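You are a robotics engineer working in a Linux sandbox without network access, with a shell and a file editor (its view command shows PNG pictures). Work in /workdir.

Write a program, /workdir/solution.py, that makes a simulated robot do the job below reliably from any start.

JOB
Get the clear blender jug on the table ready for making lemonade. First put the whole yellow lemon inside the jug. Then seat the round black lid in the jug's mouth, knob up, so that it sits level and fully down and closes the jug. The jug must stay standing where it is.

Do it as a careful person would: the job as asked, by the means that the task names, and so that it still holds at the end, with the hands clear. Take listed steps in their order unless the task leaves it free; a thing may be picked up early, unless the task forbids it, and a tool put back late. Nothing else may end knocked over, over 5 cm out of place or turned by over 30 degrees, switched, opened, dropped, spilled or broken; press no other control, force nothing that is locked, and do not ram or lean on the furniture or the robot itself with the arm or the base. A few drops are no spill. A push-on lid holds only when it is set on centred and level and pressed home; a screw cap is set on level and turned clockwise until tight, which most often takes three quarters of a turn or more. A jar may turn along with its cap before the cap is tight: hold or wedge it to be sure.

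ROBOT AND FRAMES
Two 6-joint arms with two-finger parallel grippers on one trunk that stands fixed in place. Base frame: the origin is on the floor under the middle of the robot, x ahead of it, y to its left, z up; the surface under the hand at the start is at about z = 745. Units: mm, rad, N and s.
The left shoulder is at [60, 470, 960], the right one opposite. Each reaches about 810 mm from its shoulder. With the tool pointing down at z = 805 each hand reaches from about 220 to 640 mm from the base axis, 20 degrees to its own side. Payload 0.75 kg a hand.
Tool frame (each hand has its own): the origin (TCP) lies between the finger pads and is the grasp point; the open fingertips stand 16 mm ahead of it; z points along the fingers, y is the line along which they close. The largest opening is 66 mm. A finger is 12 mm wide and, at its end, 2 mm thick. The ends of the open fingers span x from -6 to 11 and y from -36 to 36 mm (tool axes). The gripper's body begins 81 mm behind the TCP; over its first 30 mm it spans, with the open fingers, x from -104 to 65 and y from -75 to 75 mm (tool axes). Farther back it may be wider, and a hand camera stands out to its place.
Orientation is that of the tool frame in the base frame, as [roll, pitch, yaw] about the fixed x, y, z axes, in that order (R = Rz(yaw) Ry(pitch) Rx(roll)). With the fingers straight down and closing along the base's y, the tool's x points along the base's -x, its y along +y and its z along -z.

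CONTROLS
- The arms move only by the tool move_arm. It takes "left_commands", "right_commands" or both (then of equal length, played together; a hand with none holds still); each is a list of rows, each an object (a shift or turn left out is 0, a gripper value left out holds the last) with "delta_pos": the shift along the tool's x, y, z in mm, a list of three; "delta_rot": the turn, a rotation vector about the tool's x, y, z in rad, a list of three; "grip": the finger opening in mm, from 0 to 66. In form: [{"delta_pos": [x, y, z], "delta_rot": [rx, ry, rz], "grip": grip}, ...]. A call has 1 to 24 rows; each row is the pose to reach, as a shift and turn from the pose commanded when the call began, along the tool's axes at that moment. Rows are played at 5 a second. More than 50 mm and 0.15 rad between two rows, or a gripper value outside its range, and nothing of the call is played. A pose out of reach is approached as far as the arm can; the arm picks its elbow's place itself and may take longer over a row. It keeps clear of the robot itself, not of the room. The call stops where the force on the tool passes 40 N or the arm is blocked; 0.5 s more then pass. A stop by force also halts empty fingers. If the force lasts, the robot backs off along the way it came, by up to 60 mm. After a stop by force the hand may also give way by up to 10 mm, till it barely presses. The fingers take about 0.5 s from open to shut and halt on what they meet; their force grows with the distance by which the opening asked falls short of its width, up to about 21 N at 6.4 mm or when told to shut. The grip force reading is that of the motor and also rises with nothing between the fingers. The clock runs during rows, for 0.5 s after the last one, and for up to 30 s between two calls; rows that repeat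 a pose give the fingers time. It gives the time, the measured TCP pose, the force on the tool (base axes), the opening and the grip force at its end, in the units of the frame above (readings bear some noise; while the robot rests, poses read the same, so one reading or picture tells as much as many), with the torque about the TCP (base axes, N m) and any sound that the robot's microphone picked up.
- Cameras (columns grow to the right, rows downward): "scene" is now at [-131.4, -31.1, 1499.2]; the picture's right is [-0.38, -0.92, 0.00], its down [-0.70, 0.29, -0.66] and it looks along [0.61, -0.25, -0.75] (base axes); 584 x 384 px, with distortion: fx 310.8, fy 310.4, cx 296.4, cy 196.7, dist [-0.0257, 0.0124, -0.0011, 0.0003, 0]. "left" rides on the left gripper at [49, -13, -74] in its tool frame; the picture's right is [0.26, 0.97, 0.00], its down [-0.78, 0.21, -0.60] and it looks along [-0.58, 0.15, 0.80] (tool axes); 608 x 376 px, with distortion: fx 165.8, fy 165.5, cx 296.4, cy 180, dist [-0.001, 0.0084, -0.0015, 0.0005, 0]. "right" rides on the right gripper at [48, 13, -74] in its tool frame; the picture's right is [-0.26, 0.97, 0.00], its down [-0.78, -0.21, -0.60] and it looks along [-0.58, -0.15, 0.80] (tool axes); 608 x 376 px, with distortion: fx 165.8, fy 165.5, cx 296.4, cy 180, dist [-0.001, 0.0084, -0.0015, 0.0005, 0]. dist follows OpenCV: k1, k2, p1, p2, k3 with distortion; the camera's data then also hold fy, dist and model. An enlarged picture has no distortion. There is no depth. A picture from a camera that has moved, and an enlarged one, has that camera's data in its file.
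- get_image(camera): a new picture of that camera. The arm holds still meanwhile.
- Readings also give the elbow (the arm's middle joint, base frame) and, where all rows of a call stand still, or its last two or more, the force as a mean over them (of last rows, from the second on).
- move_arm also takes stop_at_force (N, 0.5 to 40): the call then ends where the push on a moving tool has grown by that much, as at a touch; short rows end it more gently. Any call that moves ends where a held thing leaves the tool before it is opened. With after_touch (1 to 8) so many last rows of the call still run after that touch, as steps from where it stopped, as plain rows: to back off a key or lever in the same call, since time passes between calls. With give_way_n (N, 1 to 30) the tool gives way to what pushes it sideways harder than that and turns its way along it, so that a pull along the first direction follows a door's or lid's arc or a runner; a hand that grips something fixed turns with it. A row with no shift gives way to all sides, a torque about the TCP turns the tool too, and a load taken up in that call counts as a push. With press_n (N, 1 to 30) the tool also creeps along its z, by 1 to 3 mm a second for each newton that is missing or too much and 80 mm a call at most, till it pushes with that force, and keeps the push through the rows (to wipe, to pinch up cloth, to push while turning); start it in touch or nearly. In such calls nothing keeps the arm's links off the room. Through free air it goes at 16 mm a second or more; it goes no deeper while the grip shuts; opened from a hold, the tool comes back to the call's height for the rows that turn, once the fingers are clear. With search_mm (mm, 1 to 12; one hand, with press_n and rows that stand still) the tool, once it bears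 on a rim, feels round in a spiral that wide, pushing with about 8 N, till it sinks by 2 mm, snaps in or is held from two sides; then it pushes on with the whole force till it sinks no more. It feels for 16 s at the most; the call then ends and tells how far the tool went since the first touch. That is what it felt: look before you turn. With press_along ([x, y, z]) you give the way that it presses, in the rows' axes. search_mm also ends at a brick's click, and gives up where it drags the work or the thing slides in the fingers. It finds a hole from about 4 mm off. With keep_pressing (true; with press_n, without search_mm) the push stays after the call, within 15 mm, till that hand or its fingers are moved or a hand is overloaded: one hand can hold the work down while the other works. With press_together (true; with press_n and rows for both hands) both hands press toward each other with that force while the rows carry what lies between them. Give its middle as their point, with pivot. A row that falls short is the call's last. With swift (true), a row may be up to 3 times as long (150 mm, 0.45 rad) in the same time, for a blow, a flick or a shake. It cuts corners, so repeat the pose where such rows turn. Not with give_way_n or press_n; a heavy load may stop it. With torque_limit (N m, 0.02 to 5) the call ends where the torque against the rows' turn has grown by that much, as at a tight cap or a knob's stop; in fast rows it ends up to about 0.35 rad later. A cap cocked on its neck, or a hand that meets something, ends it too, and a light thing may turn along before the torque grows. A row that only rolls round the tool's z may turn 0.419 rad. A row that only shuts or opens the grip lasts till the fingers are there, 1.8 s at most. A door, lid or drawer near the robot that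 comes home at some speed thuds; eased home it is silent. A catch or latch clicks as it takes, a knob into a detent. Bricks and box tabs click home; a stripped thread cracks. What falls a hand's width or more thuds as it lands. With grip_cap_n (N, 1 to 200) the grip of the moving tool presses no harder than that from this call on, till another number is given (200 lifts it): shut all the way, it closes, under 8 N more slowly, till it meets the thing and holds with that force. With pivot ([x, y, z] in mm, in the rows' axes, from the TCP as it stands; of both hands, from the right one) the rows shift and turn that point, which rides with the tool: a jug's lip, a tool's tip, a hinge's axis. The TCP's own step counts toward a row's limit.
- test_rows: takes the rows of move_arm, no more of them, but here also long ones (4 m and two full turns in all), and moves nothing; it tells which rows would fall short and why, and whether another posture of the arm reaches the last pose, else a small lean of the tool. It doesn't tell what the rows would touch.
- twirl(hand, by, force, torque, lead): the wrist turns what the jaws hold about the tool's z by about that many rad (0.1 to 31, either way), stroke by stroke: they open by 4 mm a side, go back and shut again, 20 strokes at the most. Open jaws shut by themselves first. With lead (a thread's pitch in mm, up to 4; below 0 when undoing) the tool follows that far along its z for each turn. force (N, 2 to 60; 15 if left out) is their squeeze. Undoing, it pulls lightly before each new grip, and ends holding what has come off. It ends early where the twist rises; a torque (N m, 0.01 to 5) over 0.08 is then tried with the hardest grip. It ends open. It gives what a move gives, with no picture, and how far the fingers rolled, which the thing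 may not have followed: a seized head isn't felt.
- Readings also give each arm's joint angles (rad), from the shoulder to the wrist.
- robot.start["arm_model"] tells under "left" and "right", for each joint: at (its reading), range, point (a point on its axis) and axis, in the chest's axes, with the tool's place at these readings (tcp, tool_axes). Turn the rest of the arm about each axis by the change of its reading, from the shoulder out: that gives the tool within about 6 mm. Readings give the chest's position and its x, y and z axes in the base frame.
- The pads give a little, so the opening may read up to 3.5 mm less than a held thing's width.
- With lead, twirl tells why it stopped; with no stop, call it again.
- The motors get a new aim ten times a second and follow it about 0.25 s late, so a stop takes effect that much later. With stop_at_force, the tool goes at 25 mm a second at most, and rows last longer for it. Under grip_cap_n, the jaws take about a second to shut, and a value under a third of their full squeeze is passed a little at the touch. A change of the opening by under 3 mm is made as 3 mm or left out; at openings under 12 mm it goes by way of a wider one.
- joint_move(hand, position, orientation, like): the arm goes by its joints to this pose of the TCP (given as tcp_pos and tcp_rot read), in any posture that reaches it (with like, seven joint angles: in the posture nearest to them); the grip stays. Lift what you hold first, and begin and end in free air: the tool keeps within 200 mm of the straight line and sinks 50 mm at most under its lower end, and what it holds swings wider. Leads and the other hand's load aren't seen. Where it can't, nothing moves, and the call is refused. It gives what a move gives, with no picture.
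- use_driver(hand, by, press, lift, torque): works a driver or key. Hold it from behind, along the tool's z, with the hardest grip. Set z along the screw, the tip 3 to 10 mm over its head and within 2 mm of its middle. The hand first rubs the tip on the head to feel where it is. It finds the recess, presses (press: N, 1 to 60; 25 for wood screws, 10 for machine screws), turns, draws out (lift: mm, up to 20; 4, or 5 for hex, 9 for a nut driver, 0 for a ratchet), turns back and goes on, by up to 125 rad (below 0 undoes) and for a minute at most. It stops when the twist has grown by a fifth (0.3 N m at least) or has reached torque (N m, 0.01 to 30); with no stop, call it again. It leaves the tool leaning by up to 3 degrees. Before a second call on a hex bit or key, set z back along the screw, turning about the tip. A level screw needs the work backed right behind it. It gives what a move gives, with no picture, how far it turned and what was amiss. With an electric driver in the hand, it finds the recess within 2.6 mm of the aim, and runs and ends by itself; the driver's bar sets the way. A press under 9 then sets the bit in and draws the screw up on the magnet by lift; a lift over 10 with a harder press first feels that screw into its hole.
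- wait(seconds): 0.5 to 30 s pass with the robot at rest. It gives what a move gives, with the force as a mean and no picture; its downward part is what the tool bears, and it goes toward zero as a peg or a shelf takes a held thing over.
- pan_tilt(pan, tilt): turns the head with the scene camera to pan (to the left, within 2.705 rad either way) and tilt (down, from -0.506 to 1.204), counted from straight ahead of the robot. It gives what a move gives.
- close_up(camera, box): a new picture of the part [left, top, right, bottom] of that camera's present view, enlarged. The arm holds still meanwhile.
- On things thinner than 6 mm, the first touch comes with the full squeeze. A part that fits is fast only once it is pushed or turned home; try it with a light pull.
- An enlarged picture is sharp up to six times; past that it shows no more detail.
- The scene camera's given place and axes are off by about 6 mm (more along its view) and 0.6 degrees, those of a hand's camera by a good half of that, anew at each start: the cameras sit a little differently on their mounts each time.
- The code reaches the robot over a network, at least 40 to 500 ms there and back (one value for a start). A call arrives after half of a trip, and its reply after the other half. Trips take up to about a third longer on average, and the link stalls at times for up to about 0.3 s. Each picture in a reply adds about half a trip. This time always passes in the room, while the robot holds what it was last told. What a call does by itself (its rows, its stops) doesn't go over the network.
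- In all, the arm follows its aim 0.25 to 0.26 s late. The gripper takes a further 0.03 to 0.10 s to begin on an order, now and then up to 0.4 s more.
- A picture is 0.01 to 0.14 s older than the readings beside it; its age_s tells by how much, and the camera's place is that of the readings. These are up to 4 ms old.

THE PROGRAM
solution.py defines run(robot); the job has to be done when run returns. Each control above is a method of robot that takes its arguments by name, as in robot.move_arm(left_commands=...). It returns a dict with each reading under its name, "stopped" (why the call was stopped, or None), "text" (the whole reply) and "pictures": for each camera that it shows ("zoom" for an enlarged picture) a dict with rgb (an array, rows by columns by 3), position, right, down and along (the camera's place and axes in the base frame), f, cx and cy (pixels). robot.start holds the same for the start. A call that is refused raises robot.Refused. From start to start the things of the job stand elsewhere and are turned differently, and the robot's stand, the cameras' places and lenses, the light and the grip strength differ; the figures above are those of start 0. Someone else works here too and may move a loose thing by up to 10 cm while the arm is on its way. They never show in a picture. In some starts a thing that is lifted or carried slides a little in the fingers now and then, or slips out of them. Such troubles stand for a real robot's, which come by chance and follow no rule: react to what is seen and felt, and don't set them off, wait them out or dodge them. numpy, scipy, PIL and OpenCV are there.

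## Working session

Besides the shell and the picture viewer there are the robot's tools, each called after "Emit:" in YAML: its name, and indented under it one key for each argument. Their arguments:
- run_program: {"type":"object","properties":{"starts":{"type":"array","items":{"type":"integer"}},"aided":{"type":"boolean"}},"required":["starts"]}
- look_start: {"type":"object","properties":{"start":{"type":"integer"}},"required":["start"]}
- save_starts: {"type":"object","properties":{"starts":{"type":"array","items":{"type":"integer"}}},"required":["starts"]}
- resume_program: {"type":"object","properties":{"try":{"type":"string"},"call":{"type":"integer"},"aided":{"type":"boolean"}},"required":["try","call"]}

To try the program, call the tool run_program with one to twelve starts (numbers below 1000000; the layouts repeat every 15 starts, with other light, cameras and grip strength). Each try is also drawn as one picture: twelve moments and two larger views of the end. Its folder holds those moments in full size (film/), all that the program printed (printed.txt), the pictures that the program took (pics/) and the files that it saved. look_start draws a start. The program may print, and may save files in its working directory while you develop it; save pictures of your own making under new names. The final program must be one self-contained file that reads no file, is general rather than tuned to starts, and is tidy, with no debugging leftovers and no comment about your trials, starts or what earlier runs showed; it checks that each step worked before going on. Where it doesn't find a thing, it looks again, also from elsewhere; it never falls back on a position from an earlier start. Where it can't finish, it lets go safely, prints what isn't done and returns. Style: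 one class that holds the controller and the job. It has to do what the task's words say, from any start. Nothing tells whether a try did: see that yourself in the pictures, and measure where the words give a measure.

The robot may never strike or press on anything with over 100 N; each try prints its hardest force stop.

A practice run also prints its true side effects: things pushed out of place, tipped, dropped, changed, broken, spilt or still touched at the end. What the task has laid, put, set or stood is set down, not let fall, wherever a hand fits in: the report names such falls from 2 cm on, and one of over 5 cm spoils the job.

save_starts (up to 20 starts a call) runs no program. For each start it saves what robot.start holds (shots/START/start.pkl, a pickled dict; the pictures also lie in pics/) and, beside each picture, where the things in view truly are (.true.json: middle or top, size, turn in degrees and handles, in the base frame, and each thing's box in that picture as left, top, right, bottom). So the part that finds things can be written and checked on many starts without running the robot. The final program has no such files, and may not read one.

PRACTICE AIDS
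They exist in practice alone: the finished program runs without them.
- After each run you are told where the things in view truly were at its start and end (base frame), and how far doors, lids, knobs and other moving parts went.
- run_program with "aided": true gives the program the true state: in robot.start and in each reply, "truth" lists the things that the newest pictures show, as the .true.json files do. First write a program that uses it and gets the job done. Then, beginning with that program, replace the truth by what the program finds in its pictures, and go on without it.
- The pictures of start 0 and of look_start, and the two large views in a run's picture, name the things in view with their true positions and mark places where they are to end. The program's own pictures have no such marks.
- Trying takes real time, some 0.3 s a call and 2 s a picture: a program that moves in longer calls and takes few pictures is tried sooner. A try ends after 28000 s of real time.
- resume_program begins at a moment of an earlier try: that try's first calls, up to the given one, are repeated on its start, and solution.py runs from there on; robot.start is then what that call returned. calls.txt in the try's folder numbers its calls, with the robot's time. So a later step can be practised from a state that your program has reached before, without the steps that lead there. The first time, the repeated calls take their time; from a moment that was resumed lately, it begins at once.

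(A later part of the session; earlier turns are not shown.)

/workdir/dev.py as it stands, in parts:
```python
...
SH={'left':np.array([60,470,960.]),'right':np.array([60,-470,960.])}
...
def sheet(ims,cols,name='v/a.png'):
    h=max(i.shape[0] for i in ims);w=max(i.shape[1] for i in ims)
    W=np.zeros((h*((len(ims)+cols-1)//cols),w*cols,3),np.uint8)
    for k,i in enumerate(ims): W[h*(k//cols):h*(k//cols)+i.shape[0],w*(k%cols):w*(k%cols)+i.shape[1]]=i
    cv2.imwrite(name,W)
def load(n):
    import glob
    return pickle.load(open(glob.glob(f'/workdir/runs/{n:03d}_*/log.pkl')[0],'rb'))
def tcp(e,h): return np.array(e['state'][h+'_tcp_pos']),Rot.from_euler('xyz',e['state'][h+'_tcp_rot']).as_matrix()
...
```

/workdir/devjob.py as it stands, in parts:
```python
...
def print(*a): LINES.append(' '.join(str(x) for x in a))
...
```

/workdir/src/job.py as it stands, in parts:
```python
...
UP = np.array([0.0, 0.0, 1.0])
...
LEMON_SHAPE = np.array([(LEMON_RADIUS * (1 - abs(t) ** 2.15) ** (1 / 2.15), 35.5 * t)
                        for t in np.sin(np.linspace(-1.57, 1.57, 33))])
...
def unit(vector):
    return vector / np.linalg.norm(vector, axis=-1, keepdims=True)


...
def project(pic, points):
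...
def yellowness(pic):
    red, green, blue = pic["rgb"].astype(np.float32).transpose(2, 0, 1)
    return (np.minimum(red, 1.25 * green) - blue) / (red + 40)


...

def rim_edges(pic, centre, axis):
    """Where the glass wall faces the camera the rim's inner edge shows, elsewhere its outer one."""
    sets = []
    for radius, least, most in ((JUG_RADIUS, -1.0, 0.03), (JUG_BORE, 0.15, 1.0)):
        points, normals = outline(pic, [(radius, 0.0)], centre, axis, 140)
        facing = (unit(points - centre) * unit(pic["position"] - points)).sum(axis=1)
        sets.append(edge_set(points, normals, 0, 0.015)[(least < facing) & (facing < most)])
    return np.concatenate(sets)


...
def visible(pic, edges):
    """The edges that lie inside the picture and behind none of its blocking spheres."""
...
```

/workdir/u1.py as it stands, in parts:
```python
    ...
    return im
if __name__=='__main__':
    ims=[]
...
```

View /workdir/runs/009_start6/film.png

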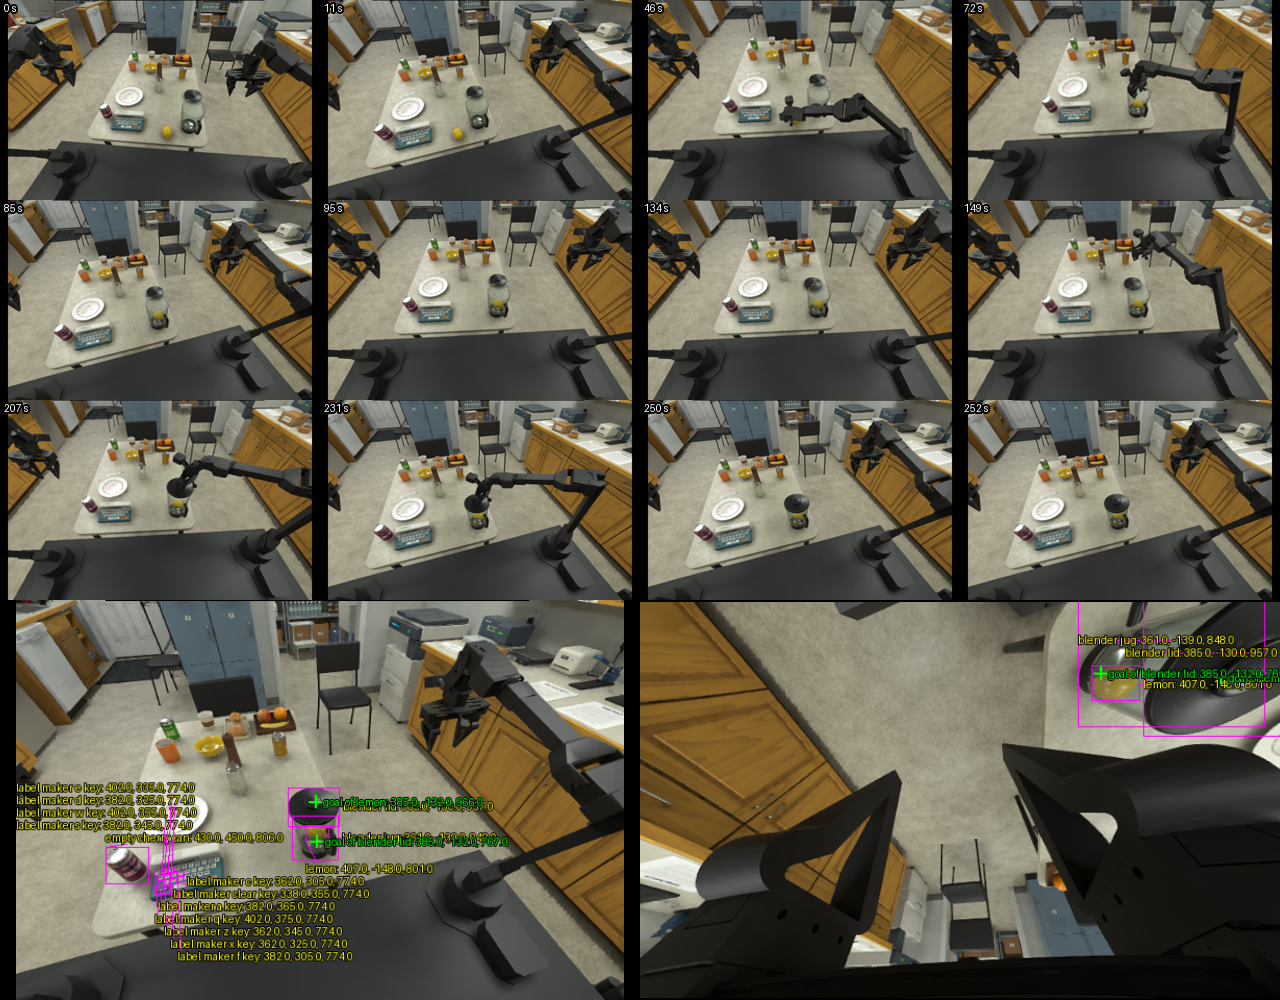

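```bash
cd /workdir; cat > u3.py <<'E'
import sys,glob,pickle; sys.path[:0]=['src']
from dev import sheet,tcp
from job import *
ims=[]
for s,h,a,b in((6,'right',39,52),(11,'right',33,46),(4,'right',41,54),(3,'right',35,48)):
    L=pickle.load(open(f'runs/009_start{s}/log.pkl','rb'))
    print(s,[(e['n'],e['state'][h+'_opening'],e['state'][h+'_finger_force']) for e in L[a:b] if e['call']=='move_arm'])
    P=[e for e in L[:b] if e['call']=='get_image']
    ims+=[P[-3]['pictures'][h]['rgb'][...,::-1],P[-1]['pictures'][h]['rgb'][...,::-1]]
sheet([cv2.resize(i[:,100:500],None,fx=.8,fy=.8) for i in ims],4)
E
python u3.py; grep -n "lemon\|close_on" runs/009_start6/trace.txt | cut -c1-170 | head -14
```

```text
6 [(41, 45.9, 27.6), (42, 45.9, 26.5), (43, 45.9, 27.1), (46, 45.9, 26.9), (49, 45.9, 27.0), (50, 45.9, 27.0), (51, 65.9, 0.1)]
11 [(35, 46.5, 27.7), (36, 46.2, 27.3), (37, 46.2, 27.4), (40, 46.2, 27.4), (43, 46.2, 27.1), (44, 46.2, 27.5), (45, 66.0, 0.0)]
4 [(42, 51.8, 32.5), (43, 51.8, 32.4), (44, 51.8, 32.6), (47, 51.8, 32.0), (50, 51.8, 32.3), (51, 51.8, 32.6), (52, 51.8, 32.2), (53, 65.9, 0.0)]
3 [(37, 50.3, 28.3), (38, 50.3, 28.7), (39, 48.7, 30.3), (42, 48.7, 30.1), (45, 48.7, 29.8), (46, 48.7, 30.6), (47, 48.7, 29.9)]
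3:[9] lemon_in_jug () -> False
4:[12] measure_lemon (scene) -> ([316.8  18.5 775.6] [0.979 0.205 0.   ]) match 0.50 0.56 0.17 0.43 TRUE [318.0, 13.0, 773.0] y10.0 t0
5:[12] plan_lemon ([316.8  18.5 775.6]) -> (right R)
7:[17] measure_lemon (right) -> ([314.3  15.4 771.2] [0.991 0.136 0.006]) match 0.75 TRUE [318.0, 13.0, 773.0] y10.0 t0
9:[21] measure_lemon (right) -> ([315.3  13.8 771.6] [0.996 0.083 0.012]) match 0.66 TRUE [318.0, 13.0, 773.0] y10.0 t0
11:[25] measure_lemon (right) -> ([319.1  13.1 767.8] [0.999 0.049 0.014]) match 0.66 TRUE [318.0, 13.0, 773.0] y10.0 t0
13:[29] measure_lemon (right) -> ([322.2  12.8 766.4] [ 0.997  0.074 -0.008]) match 0.58 TRUE [318.0, 13.0, 773.0] y10.0 t0
15:[35] measure_lemon (right) -> ([324.4  12.9 765.7] [ 1.     0.019 -0.014]) match 0.62 TRUE [318.0, 13.0, 773.0] y10.0 t0
17:[40] measure_lemon (right) -> ([324.   13.2 765.3] [ 1.     0.    -0.013]) match 0.58 TRUE [318.0, 13.0, 773.0] y10.0 t0
19:[41] close_on (right) -> True op 45.9 at [327.8  13.8 768.7]
21:[42] pick_lemon (right) -> True
24:[51] lower_lemon (right) -> True
29:[60] lemon_in_jug () -> True
33:[71] lemon_in_jug () -> True
```

View /workdir/v/a.png

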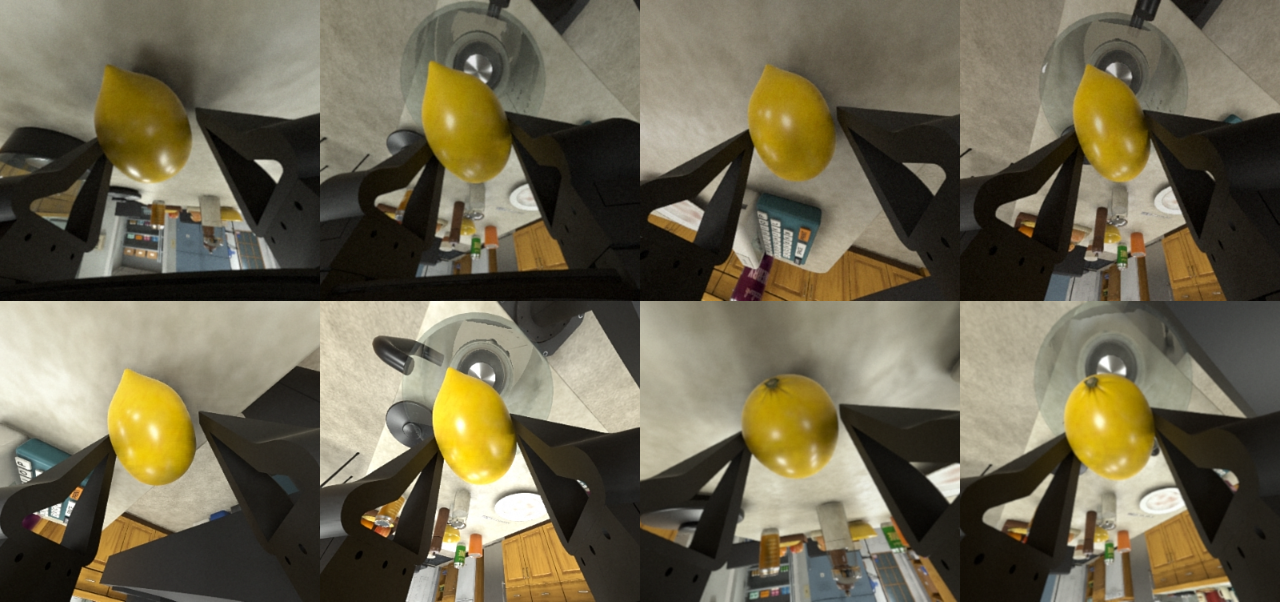

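```bash
cd /workdir; cat > u4.py <<'E'
import sys,glob,pickle; sys.path[:0]=['src']
from dev import sheet,tcp,SH
from job import *
np.set_printoptions(suppress=True,linewidth=200,precision=0)
rows=[]
for d in sorted(glob.glob('runs/00[89]_*'),key=lambda d:int(d.split('start')[1])):
    L=pickle.load(open(d+'/log.pkl','rb')); s=int(d.split('start')[1])
    for e in L:
        if e['call']!='move_arm': continue
        h='left' if 'left_commands' in e['kw'] else 'right'
        p,R=tcp(e,h); w=p-200*R[:,2]-SH[h]; F=np.array(e['state'][h+'_contact_force'])
        rows.append((s,h=='left',np.linalg.norm(w),np.linalg.norm(F),F@unit(w),bool(e['stopped'])))
        if e['stopped'] and s in(7,10,12,14) and e['n']<90 or e['stopped'] and s==10: print(s,e['n'],h,p,'span',round(np.linalg.norm(w)),'F',F,'j',np.array(e['state'][h+'_joint angles'])*100,e['stopped'][:200])
rows=np.array(rows)
for s in range(15):
  for h in(0,1):
    o=[]
    for lo,hi in((0,540),(540,560),(560,575),(575,585),(585,593),(593,610)):
        m=(rows[:,0]==s)&(rows[:,1]==h)&(rows[:,2]>lo)&(rows[:,2]<=hi)
        o.append(f"{rows[m,3].max():3.0f}({m.sum():2d})" if m.any() else '   -   ')
    if (rows[:,0]==s)[rows[:,1]==h].sum()>3: print(s,'RL'[h],*o)
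E
python u4.py
```

```text
7 77 left [ 287. -174.  991.] span 587 F [-11.  30.  -8.] j [123.  80.   0.  70.   1.  96.  -2.] stopped in row 4 (left hand): the force on the tool passed its limit at 40 N (the readings are from after the stop); the commanded pose is now the measured one
10 154 left [ 524.   90. 1026.] span 587 F [-23.  19. -13.] j [ 70.  68.   0.  70.  -3. 140.   2.] stopped in row 3 (left hand): the force on the tool passed its limit at 40 N (the readings are from after the stop); the commanded pose is now the measured one
12 26 left [534. 113. 819.] span 593 F [12. -9.  2.] j [  68.  107.    0.   61.   -9.  144. -136.] stopped in row 3 (left hand): the force on the tool passed its limit at 40 N (the readings are from after the stop); the commanded pose is now the measured one
12 52 left [533. 115. 817.] span 591 F [-7.  6. -1.] j [  67.  106.    0.   64.   -8.  143. -135.] stopped in row 2 (left hand): the force on the tool passed its limit at 40 N (the readings are from after the stop); the commanded pose is now the measured one
12 75 left [537. 117. 829.] span 595 F [ 5. -4. -0.] j [  66.  107.    0.   58.   -7.  148. -138.] stopped in row 4 (left hand): the force on the tool passed its limit at 40 N (the readings are from after the stop); the commanded pose is now the measured one
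12 77 left [530. 122. 832.] span 590 F [-27.  20.  -0.] j [  66.  103.    0.   65.   -6.  146. -138.] stopped in row 3 (left hand): the force on the tool passed its limit at 40 N (the readings are from after the stop); the commanded pose is now the measured one
14 46 left [574.  68. 802.] span 589 F [-29.  20.   1.] j [  64.  109.    0.   67.    9.  106. -151.] stopped in row 3 (left hand): the force on the tool passed its limit at 40 N (the readings are from after the stop); the commanded pose is now the measured one
14 82 left [578.  73. 799.] span 593 F [-28.  21.   2.] j [  63.  113.    0.   60.    9.  111. -150.] stopped in row 3 (left hand): the force on the tool passed its limit at 40 N (the readings are from after the stop); the commanded pose is now the measured one
14 83 left [573.  76. 806.] span 590 F [-26.  20.   1.] j [  63.  109.    0.   65.    9.  111. -150.] stopped in row 4 (left hand): the force on the tool passed its limit at 40 N (the readings are from after the stop); the commanded pose is now the measured one
0 R  21(30)  26(16)  27( 7)   8( 1)  35( 2)  35( 4)
1 R  22(47)  28( 5)  25( 4)    -     32( 3)  33( 1)
2 R  23(21)  28( 4)    -       -     33( 2)    -   
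2 L  21(10)  12( 4)  34( 1)  38( 1)  36( 4)    -   
3 R  22(30)  24( 4)  26(11)    -     25( 3)  17( 1)
4 R  24(27)  26( 9)  16(11)    -     34( 5)    -   
5 R  16(26)  26( 8)   5( 1)  31( 6)  36( 3)    -   
5 L  17(11)  25( 1)  34( 4)  38( 1)  35( 3)    -   
6 R  20(31)  27(16)  26( 8)  31( 7)  35(11)    -   
7 R  19(37)  27( 5)  30(22)  35( 1)  34( 4)  36( 2)
7 L  15( 7)  24( 2)  29(29)  29( 2)  33( 7)  35( 6)
8 R  17(29)  27(10)  23( 3)    -     30( 3)  29( 1)
9 R  22(14)  27( 4)  31(10)  34(10)    -       -   
9 L  15( 7)  31(14)  31(13)  14( 3)  34( 5)  35( 1)
10 R  16( 7)    -       -       -       -       -   
10 L  17(20)  28(23)  34(26)  28( 2)  37(13)  37( 1)
11 R  23(46)  24( 6)  28( 8)  30( 2)  18( 2)    -   
12 L  19(16)    -       -       -     39(39)  38(18)
13 R  23(55)  25( 3)   6( 1)    -     34( 2)    -   
14 R  14(10)  28(22)  27( 5)  29( 5)  30(16)    -   
14 L  15(11)    -     34( 7)  36(17)  39(29)  37(22)
```

```bash
cd /workdir; grep -n "mouth_below\|lower_lemon\|measure_jug\|let_go" runs/009_start13/trace.txt | cut -c1-170 | head -12; grep  "mouth_below\|measure_jug" runs/009_start7/trace.txt | cut -c1-150 | head -20; sed -n '/269/,$p' runs/009_start14/trace.txt | cut -c1-200 | tail -32 | grep -v "measure_lid (right" ; cat > u5.py <<'E'
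import sys,glob,pickle; sys.path[:0]=['src']
from dev import sheet,tcp,SH
from job import *
def show(f,model=None,k=1):
    pic=f['pic']; im=pic['rgb'][...,::-1].copy()
    E=visible(pic,(model or globals()[f['model']])(pic,f['res'][0],f['res'][1]))
    for u in project(pic,E[:,:3]): cv2.circle(im,(int(u[0]*16),int(u[1]*16)),16,(0,0,255),-1,cv2.LINE_AA,4)
    cv2.putText(im,f"{f['n']} {f['res'][2]:.2f}",(5,20),0,.7,(255,0,255),2)
    return cv2.resize(im,None,fx=k,fy=k)
if __name__=='__main__':
    ims=[]
    for s,n in((13,2),(7,4)):
        ims+=[show(f,k=.7) for f in pickle.load(open(f'runs/009_start{s}/fits.pkl','rb')) if f['model']=='rim_edges'][:n]
    sheet(ims,3)
E
python u5.py
```

```text
1:[5] measure_jug (scene) -> ([ 336.7 -161.6  973.4] [ 0.    -0.005  1.   ] 6.02) match 0.86 0.80 TRUE [373.0, -171.0, 848.0] y-15.0 t0
2:[8] measure_jug (scene) -> ([ 336.7 -161.   973.7] [-0.    -0.002  1.   ] 5.97) match 0.88 0.75 TRUE [373.0, -171.0, 848.0] y-15.0 t0
18:[46] mouth_below (right) -> [ 334.5 -143.7  982.9] match 0.59
19:[49] mouth_below (right) -> [ 342.6 -117.9  990.4] match 0.52
21:[53] lower_lemon (right) -> True
23:[55] let_go (right) -> None op 65.6 at [ 344.8 -115.1 1024.3]
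24:[58] measure_jug (scene) -> ([ 335.5 -160.9  973.1] [-0.005 -0.007  1.   ] 5.92) match 0.63 0.73 TRUE [371.0, -171.0, 848.0] y-18.0 t0
25:[61] measure_jug (scene) -> ([ 335.5 -160.4  973.3] [-0.005 -0.005  1.   ] 5.92) match 0.66 0.71 TRUE [371.0, -171.0, 848.0] y-18.0 t0
28:[69] measure_jug (scene) -> ([ 335.6 -160.9  973. ] [-0.006 -0.007  1.   ] 5.92) match 0.64 0.73 TRUE [371.0, -171.0, 848.0] y-18.0 t0
29:[72] measure_jug (scene) -> ([ 335.5 -160.4  973.3] [-0.004 -0.005  1.   ] 5.92) match 0.65 0.72 TRUE [371.0, -171.0, 848.0] y-18.0 t0
56:[137] let_go (right) -> None op 66.0 at [ 322.2 -181.5 1024.8]
[5] measure_jug (scene) -> ([ 282.4 -175.8  952.2] [0.008 0.004 1.   ] 1.68) match 0.79 0.72 TRUE [284.0, -156.0, 848.0] y93.0 t0
[8] measure_jug (scene) -> ([ 280.5 -176.2  950.7] [0.011 0.003 1.   ] 1.68) match 0.85 0.76 TRUE [284.0, -156.0, 848.0] y93.0 t0
[37] mouth_below (left) -> None match 0.31
[44] measure_jug (scene) -> ([ 282.3 -175.9  952.2] [0.008 0.004 1.   ] 1.62) match 0.78 0.73 TRUE [284.0, -156.0, 848.0] y93.0 t0
[47] measure_jug (scene) -> ([ 280.5 -176.2  950.7] [0.012 0.002 1.   ] 1.68) match 0.80 0.74 TRUE [284.0, -156.0, 848.0] y93.0 t0
[76] mouth_below (left) -> [ 286.2 -171.2  947.2] match 0.73
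[84] measure_jug (scene) -> ([ 282.4 -175.9  952.2] [0.007 0.003 1.   ] 1.62) match 0.75 0.72 TRUE [284.0, -156.0, 848.0] y93.0 t0
[87] measure_jug (scene) -> ([ 280.5 -176.3  950.7] [0.011 0.002 1.   ] 1.68) match 0.81 0.72 TRUE [284.0, -156.0, 848.0] y93.0 t0
[120] mouth_below (left) -> None match 0.36
[127] measure_jug (scene) -> ([ 282.4 -175.9  952.2] [0.008 0.004 1.   ] 1.62) match 0.75 0.73 TRUE [284.0, -156.0, 848.0] y93.0 t0
[130] measure_jug (scene) -> ([ 280.5 -176.2  950.7] [0.011 0.002 1.   ] 1.68) match 0.76 0.73 TRUE [284.0, -156.0, 848.0] y93.0 t0
[164] mouth_below (right) -> [ 290.1 -175.9  956.2] match 0.54
[167] mouth_below (right) -> None match 0.47
[174] measure_jug (scene) -> ([ 282.5 -175.9  952.2] [0.008 0.004 1.   ] 1.68) match 0.79 0.70 TRUE [284.0, -156.0, 848.0] y93.0 t0
[177] measure_jug (scene) -> ([ 280.6 -176.3  950.6] [0.011 0.002 1.   ] 1.68) match 0.78 0.71 TRUE [284.0, -156.0, 848.0] y93.0 t0
[205] mouth_below (right) -> [ 285.3 -181.3  955.7] match 0.69
[208] mouth_below (right) -> [ 283.  -183.6  955.7] match 0.89
[216] measure_jug (scene) -> ([ 282.3 -175.9  952.5] [0.008 0.007 1.   ] 1.73) match 0.63 0.68 TRUE [285.0, -156.0, 848.0] y93.0 t0
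[219] measure_jug (scene) -> ([ 280.4 -176.3  950.8] [0.012 0.005 1.   ] 1.68) match 0.58 0.69 TRUE [285.0, -156.0, 848.0] y93.0 t0
[227] measure_jug (scene) -> ([ 282.3 -175.9  952.5] [0.008 0.006 1.   ] 1.62) match 0.55 0.70 TRUE [285.0, -156.0, 848.0] y93.0 t0
[269] seat_lid (right) -> False REL [ 36.6 -19.4  20. ] tilt 0 jug [380.4 -75.6] t0 tcp [ 389.2  -80.1 1033.9] F [3.5, 3.7, 2.4]
[271] withdraw (right) -> True op 65.9 at [ 389.6  -80.6 1034. ]
[271] let_go (right) -> None op 65.9 at [ 389.6  -80.6 1034. ]
[275] measure_lid (scene) -> ([401.  -96.  978.1] [-0.    -0.008  1.   ]) match 0.98 TRUE [417.0, -95.0, 970.0] y-64.0 t0
[275] is_seated ([401.  -96.  978.1]) -> False REL [ 36.6 -19.4  20. ] tilt 0 jug [380.4 -75.6] t0 seen [ 38.7 -19.2  10.3] [-0.01  -0.004  0.   ]
[275] plan_lid ([401.  -96.  978.1]) -> (right R R)
[296] home_in (right) -> True
[297] close_on (right) -> True op 50.0 at [417.9 -98.8 999.8]
[298] withdraw (right) -> True op 50.0 at [ 417.3  -99.4 1025.1]
[298] pick_lid (right) -> True
[301] measure_lid (scene) -> ([ 366.5  -75.7 1004.7] [-0.004 -0.027  1.   ]) match 0.98 TRUE [382.0, -74.0, 996.0] y-60.0 t1
[309] measure_lid (scene) -> ([ 362.2  -76.6 1000. ] [ 0.008 -0.006  1.   ]) match 0.99 TRUE [378.0, -75.0, 991.0] y-59.0 t0
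[312] measure_lid (scene) -> ([362.  -76.5 989.5] [ 0.009 -0.005  1.   ]) match 0.99 TRUE [378.0, -75.0, 980.0] y-59.0 t0
[312] centre_lid (right) -> ([ 4.4  0.  22.6] [-0.055 -0.023 -0.998]) REL [-2.4  0.6 30. ] tilt 0 jug [380.4 -75.6] t0 tcp [ 378.9  -79.5 1010.4] F [17.0, 19.9, 4.6]
[318] sink (right) -> True REL [-1.4 -0.4  7. ] tilt 0 jug [380.4 -75.6] t0 tcp [380.  -79.8 987.3] F [-3.8, -4.3, 3.7] err [0.7 0.  1.5]
[320] measure_lid (scene) -> ([362.7 -76.4 966.6] [ 0.002 -0.008  1.   ]) match 0.98 TRUE [379.0, -76.0, 957.0] y-59.0 t0
[322] sink (right) -> True REL [-1.4  0.6  7. ] tilt 0 jug [380.4 -75.6] t0 tcp [380.2 -79.5 987.2] F [6.9, 9.1, 18.8] err [0.9 0.3 8.4]
[324] measure_lid (scene) -> ([362.8 -76.2 966.6] [ 0.002 -0.008  1.   ]) match 0.98 TRUE [379.0, -75.0, 957.0] y-59.0 t0
[324] is_seated ([362.8 -76.2 966.6]) -> True REL [-1.4  0.6  7. ] tilt 0 jug [380.4 -75.6] t0 seen [ 0.4  0.7 -1.3] [-0.007 -0.003  0.   ]
[327] withdraw (right) -> True op 66.0 at [ 377.7  -81.8 1022. ]
[327] seat_lid (right) -> True REL [-2.4 -0.4  7. ] tilt 0 jug [380.4 -75.6] t0 tcp [ 377.7  -81.8 1022. ] F [-14.0, -16.4, -7.6]
[329] withdraw (right) -> True op 66.0 at [ 377.3  -82.3 1027. ]
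[329] let_go (right) -> None op 66.0 at [ 377.3  -82.3 1027. ]
[332] measure_lid (scene) -> ([362.9 -76.6 966.3] [-0.    -0.008  1.   ]) match 0.99 TRUE [378.0, -76.0, 957.0] y-59.0 t0
[332] is_seated ([362.9 -76.6 966.3]) -> True REL [-2.4 -0.4  7. ] tilt 0 jug [380.4 -75.6] t0 seen [ 0.6  0.2 -1.6] [-0.009 -0.003  0.   ]
```

View /workdir/v/a.png

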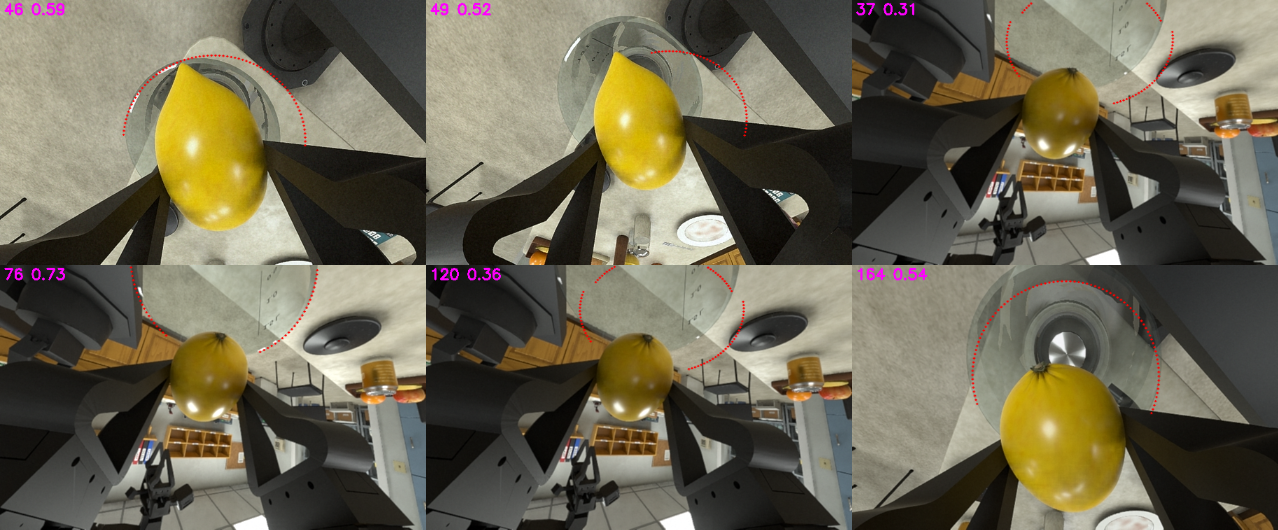

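```bash
cd /workdir; cat > u6.py <<'E'
import sys,glob,pickle; sys.path[:0]=['src']
from dev import sheet,tcp,SH
from job import *
np.set_printoptions(suppress=True,linewidth=200,precision=1)
W=np.full((700,1100,3),255,np.uint8); ims=[]; allp=[]
for s,run in((2,8),(9,9),(5,9),(12,9),(14,9),(11,9)):
    F=[f for f in pickle.load(open(f'runs/{run:03d}_start{s}/fits.pkl','rb')) if f['model']=='lemon_edges' and f['pic']['camera']=='scene']
    f=max(F[:4],key=lambda f:f['res'][2]); pic=f['pic']; c=f['res'][0]
    y=yellowness(pic); u=project(pic,c).astype(int)
    y=cv2.resize(y,None,fx=3,fy=3,interpolation=cv2.INTER_CUBIC)
    m=(y>0.5*(np.percentile(y,97)+np.percentile(y,30))).astype(np.uint8)
    ct=max(cv2.findContours(m,cv2.RETR_EXTERNAL,cv2.CHAIN_APPROX_NONE)[0],key=cv2.contourArea)[:,0].astype(float); ct=(ct+.5)/3-.5
    ray=pic['along']+np.outer((ct[:,0]-pic['cx'])/pic['f'],pic['right'])+np.outer((ct[:,1]-pic['cy'])/pic['f'],pic['down'])
    v=unit(c-pic['position']); P=pic['position']+ray*(((c-pic['position'])@v)/(ray@v))[:,None]-c
    e1=unit(np.cross(v,UP)); q=np.c_[P@e1,P@np.cross(v,e1)]
    M=cv2.moments(q.astype(np.float32)); q-=[M['m10']/M['m00'],M['m01']/M['m00']]
    tip=q[np.linalg.norm(q,axis=1).argmax()]; a=unit(tip); q=np.c_[q@a,q@[-a[1],a[0]]]
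    k=57.4/np.ptp(q[:,1]); print(s,'len',np.ptp(q[:,0]),'wid',np.ptp(q[:,1]),'foreshort',np.sqrt(1-(f['res'][1]@v)**2),q[:,0].min()*k,q[:,0].max()*k)
    q*=k; col=tuple(int(x) for x in np.random.RandomState(s).randint(0,220,3))
    cv2.polylines(W,[(q*10+[520,350]).astype(np.int32)],True,col,1); ims.append(pic['rgb'][100:290,200:383,::-1])
    if s in(2,9): allp.append(q)
for x in range(-40,51,10): cv2.line(W,(520+10*x,0),(520+10*x,700),(220,220,220))
o=np.c_[LEMON_SHAPE[:,1],LEMON_SHAPE[:,0]]; cv2.polylines(W,[(o*10+[520,350]).astype(np.int32)],False,(0,0,255),2)
W[510:700,:183]=ims[0]; W[510:700,-183:]=ims[1]
cv2.imwrite('v/a.png',W)
q=np.concatenate(allp)
print([(x,round(float(np.median(np.abs(q[np.abs(q[:,0]-x)<.4,1]))),1)) for x in (-37,-36,-34,-31,-27,-22,-16,-10,-4,2,8,14,20,25,29,33,36,39,42,44) if (np.abs(q[:,0]-x)<.4).any()])
E
python u6.py
```

```text
2 len 85.72888916050238 wid 57.39239814006331 foreshort 0.957294542463279 -40.609668823474564 45.13057548211752
9 len 82.65969745190839 wid 57.38249168867069 foreshort 0.995873542738619 -39.49076530618457 43.194152934762165
5 len 77.18702738704215 wid 55.198336886561265 foreshort 0.9839749063951047 -38.30465844458495 41.96108182801534
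12 len 84.33600055191066 wid 57.14446331330255 foreshort 0.8838023436628962 -40.03856981614446 44.67456162300881
14 len 84.82226908699332 wid 57.91075820869917 foreshort 0.8914023429667498 -39.90277300342316 44.17138517021376
11 len 79.48613141397145 wid 57.974311751540625 foreshort 0.9959200731279341 -37.607905501117955 41.090811315312656
[(-37, 9.1), (-36, 10.7), (-34, 13.9), (-31, 17.9), (-27, 21.7), (-22, 24.6), (-16, 26.8), (-10, 28.0), (-4, 28.5), (2, 28.4), (8, 27.9), (14, 26.4), (20, 24.4), (25, 21.9), (29, 18.8), (33, 14.5), (36, 10.4), (39, 6.2), (42, 2.8), (44, 1.9)]
```

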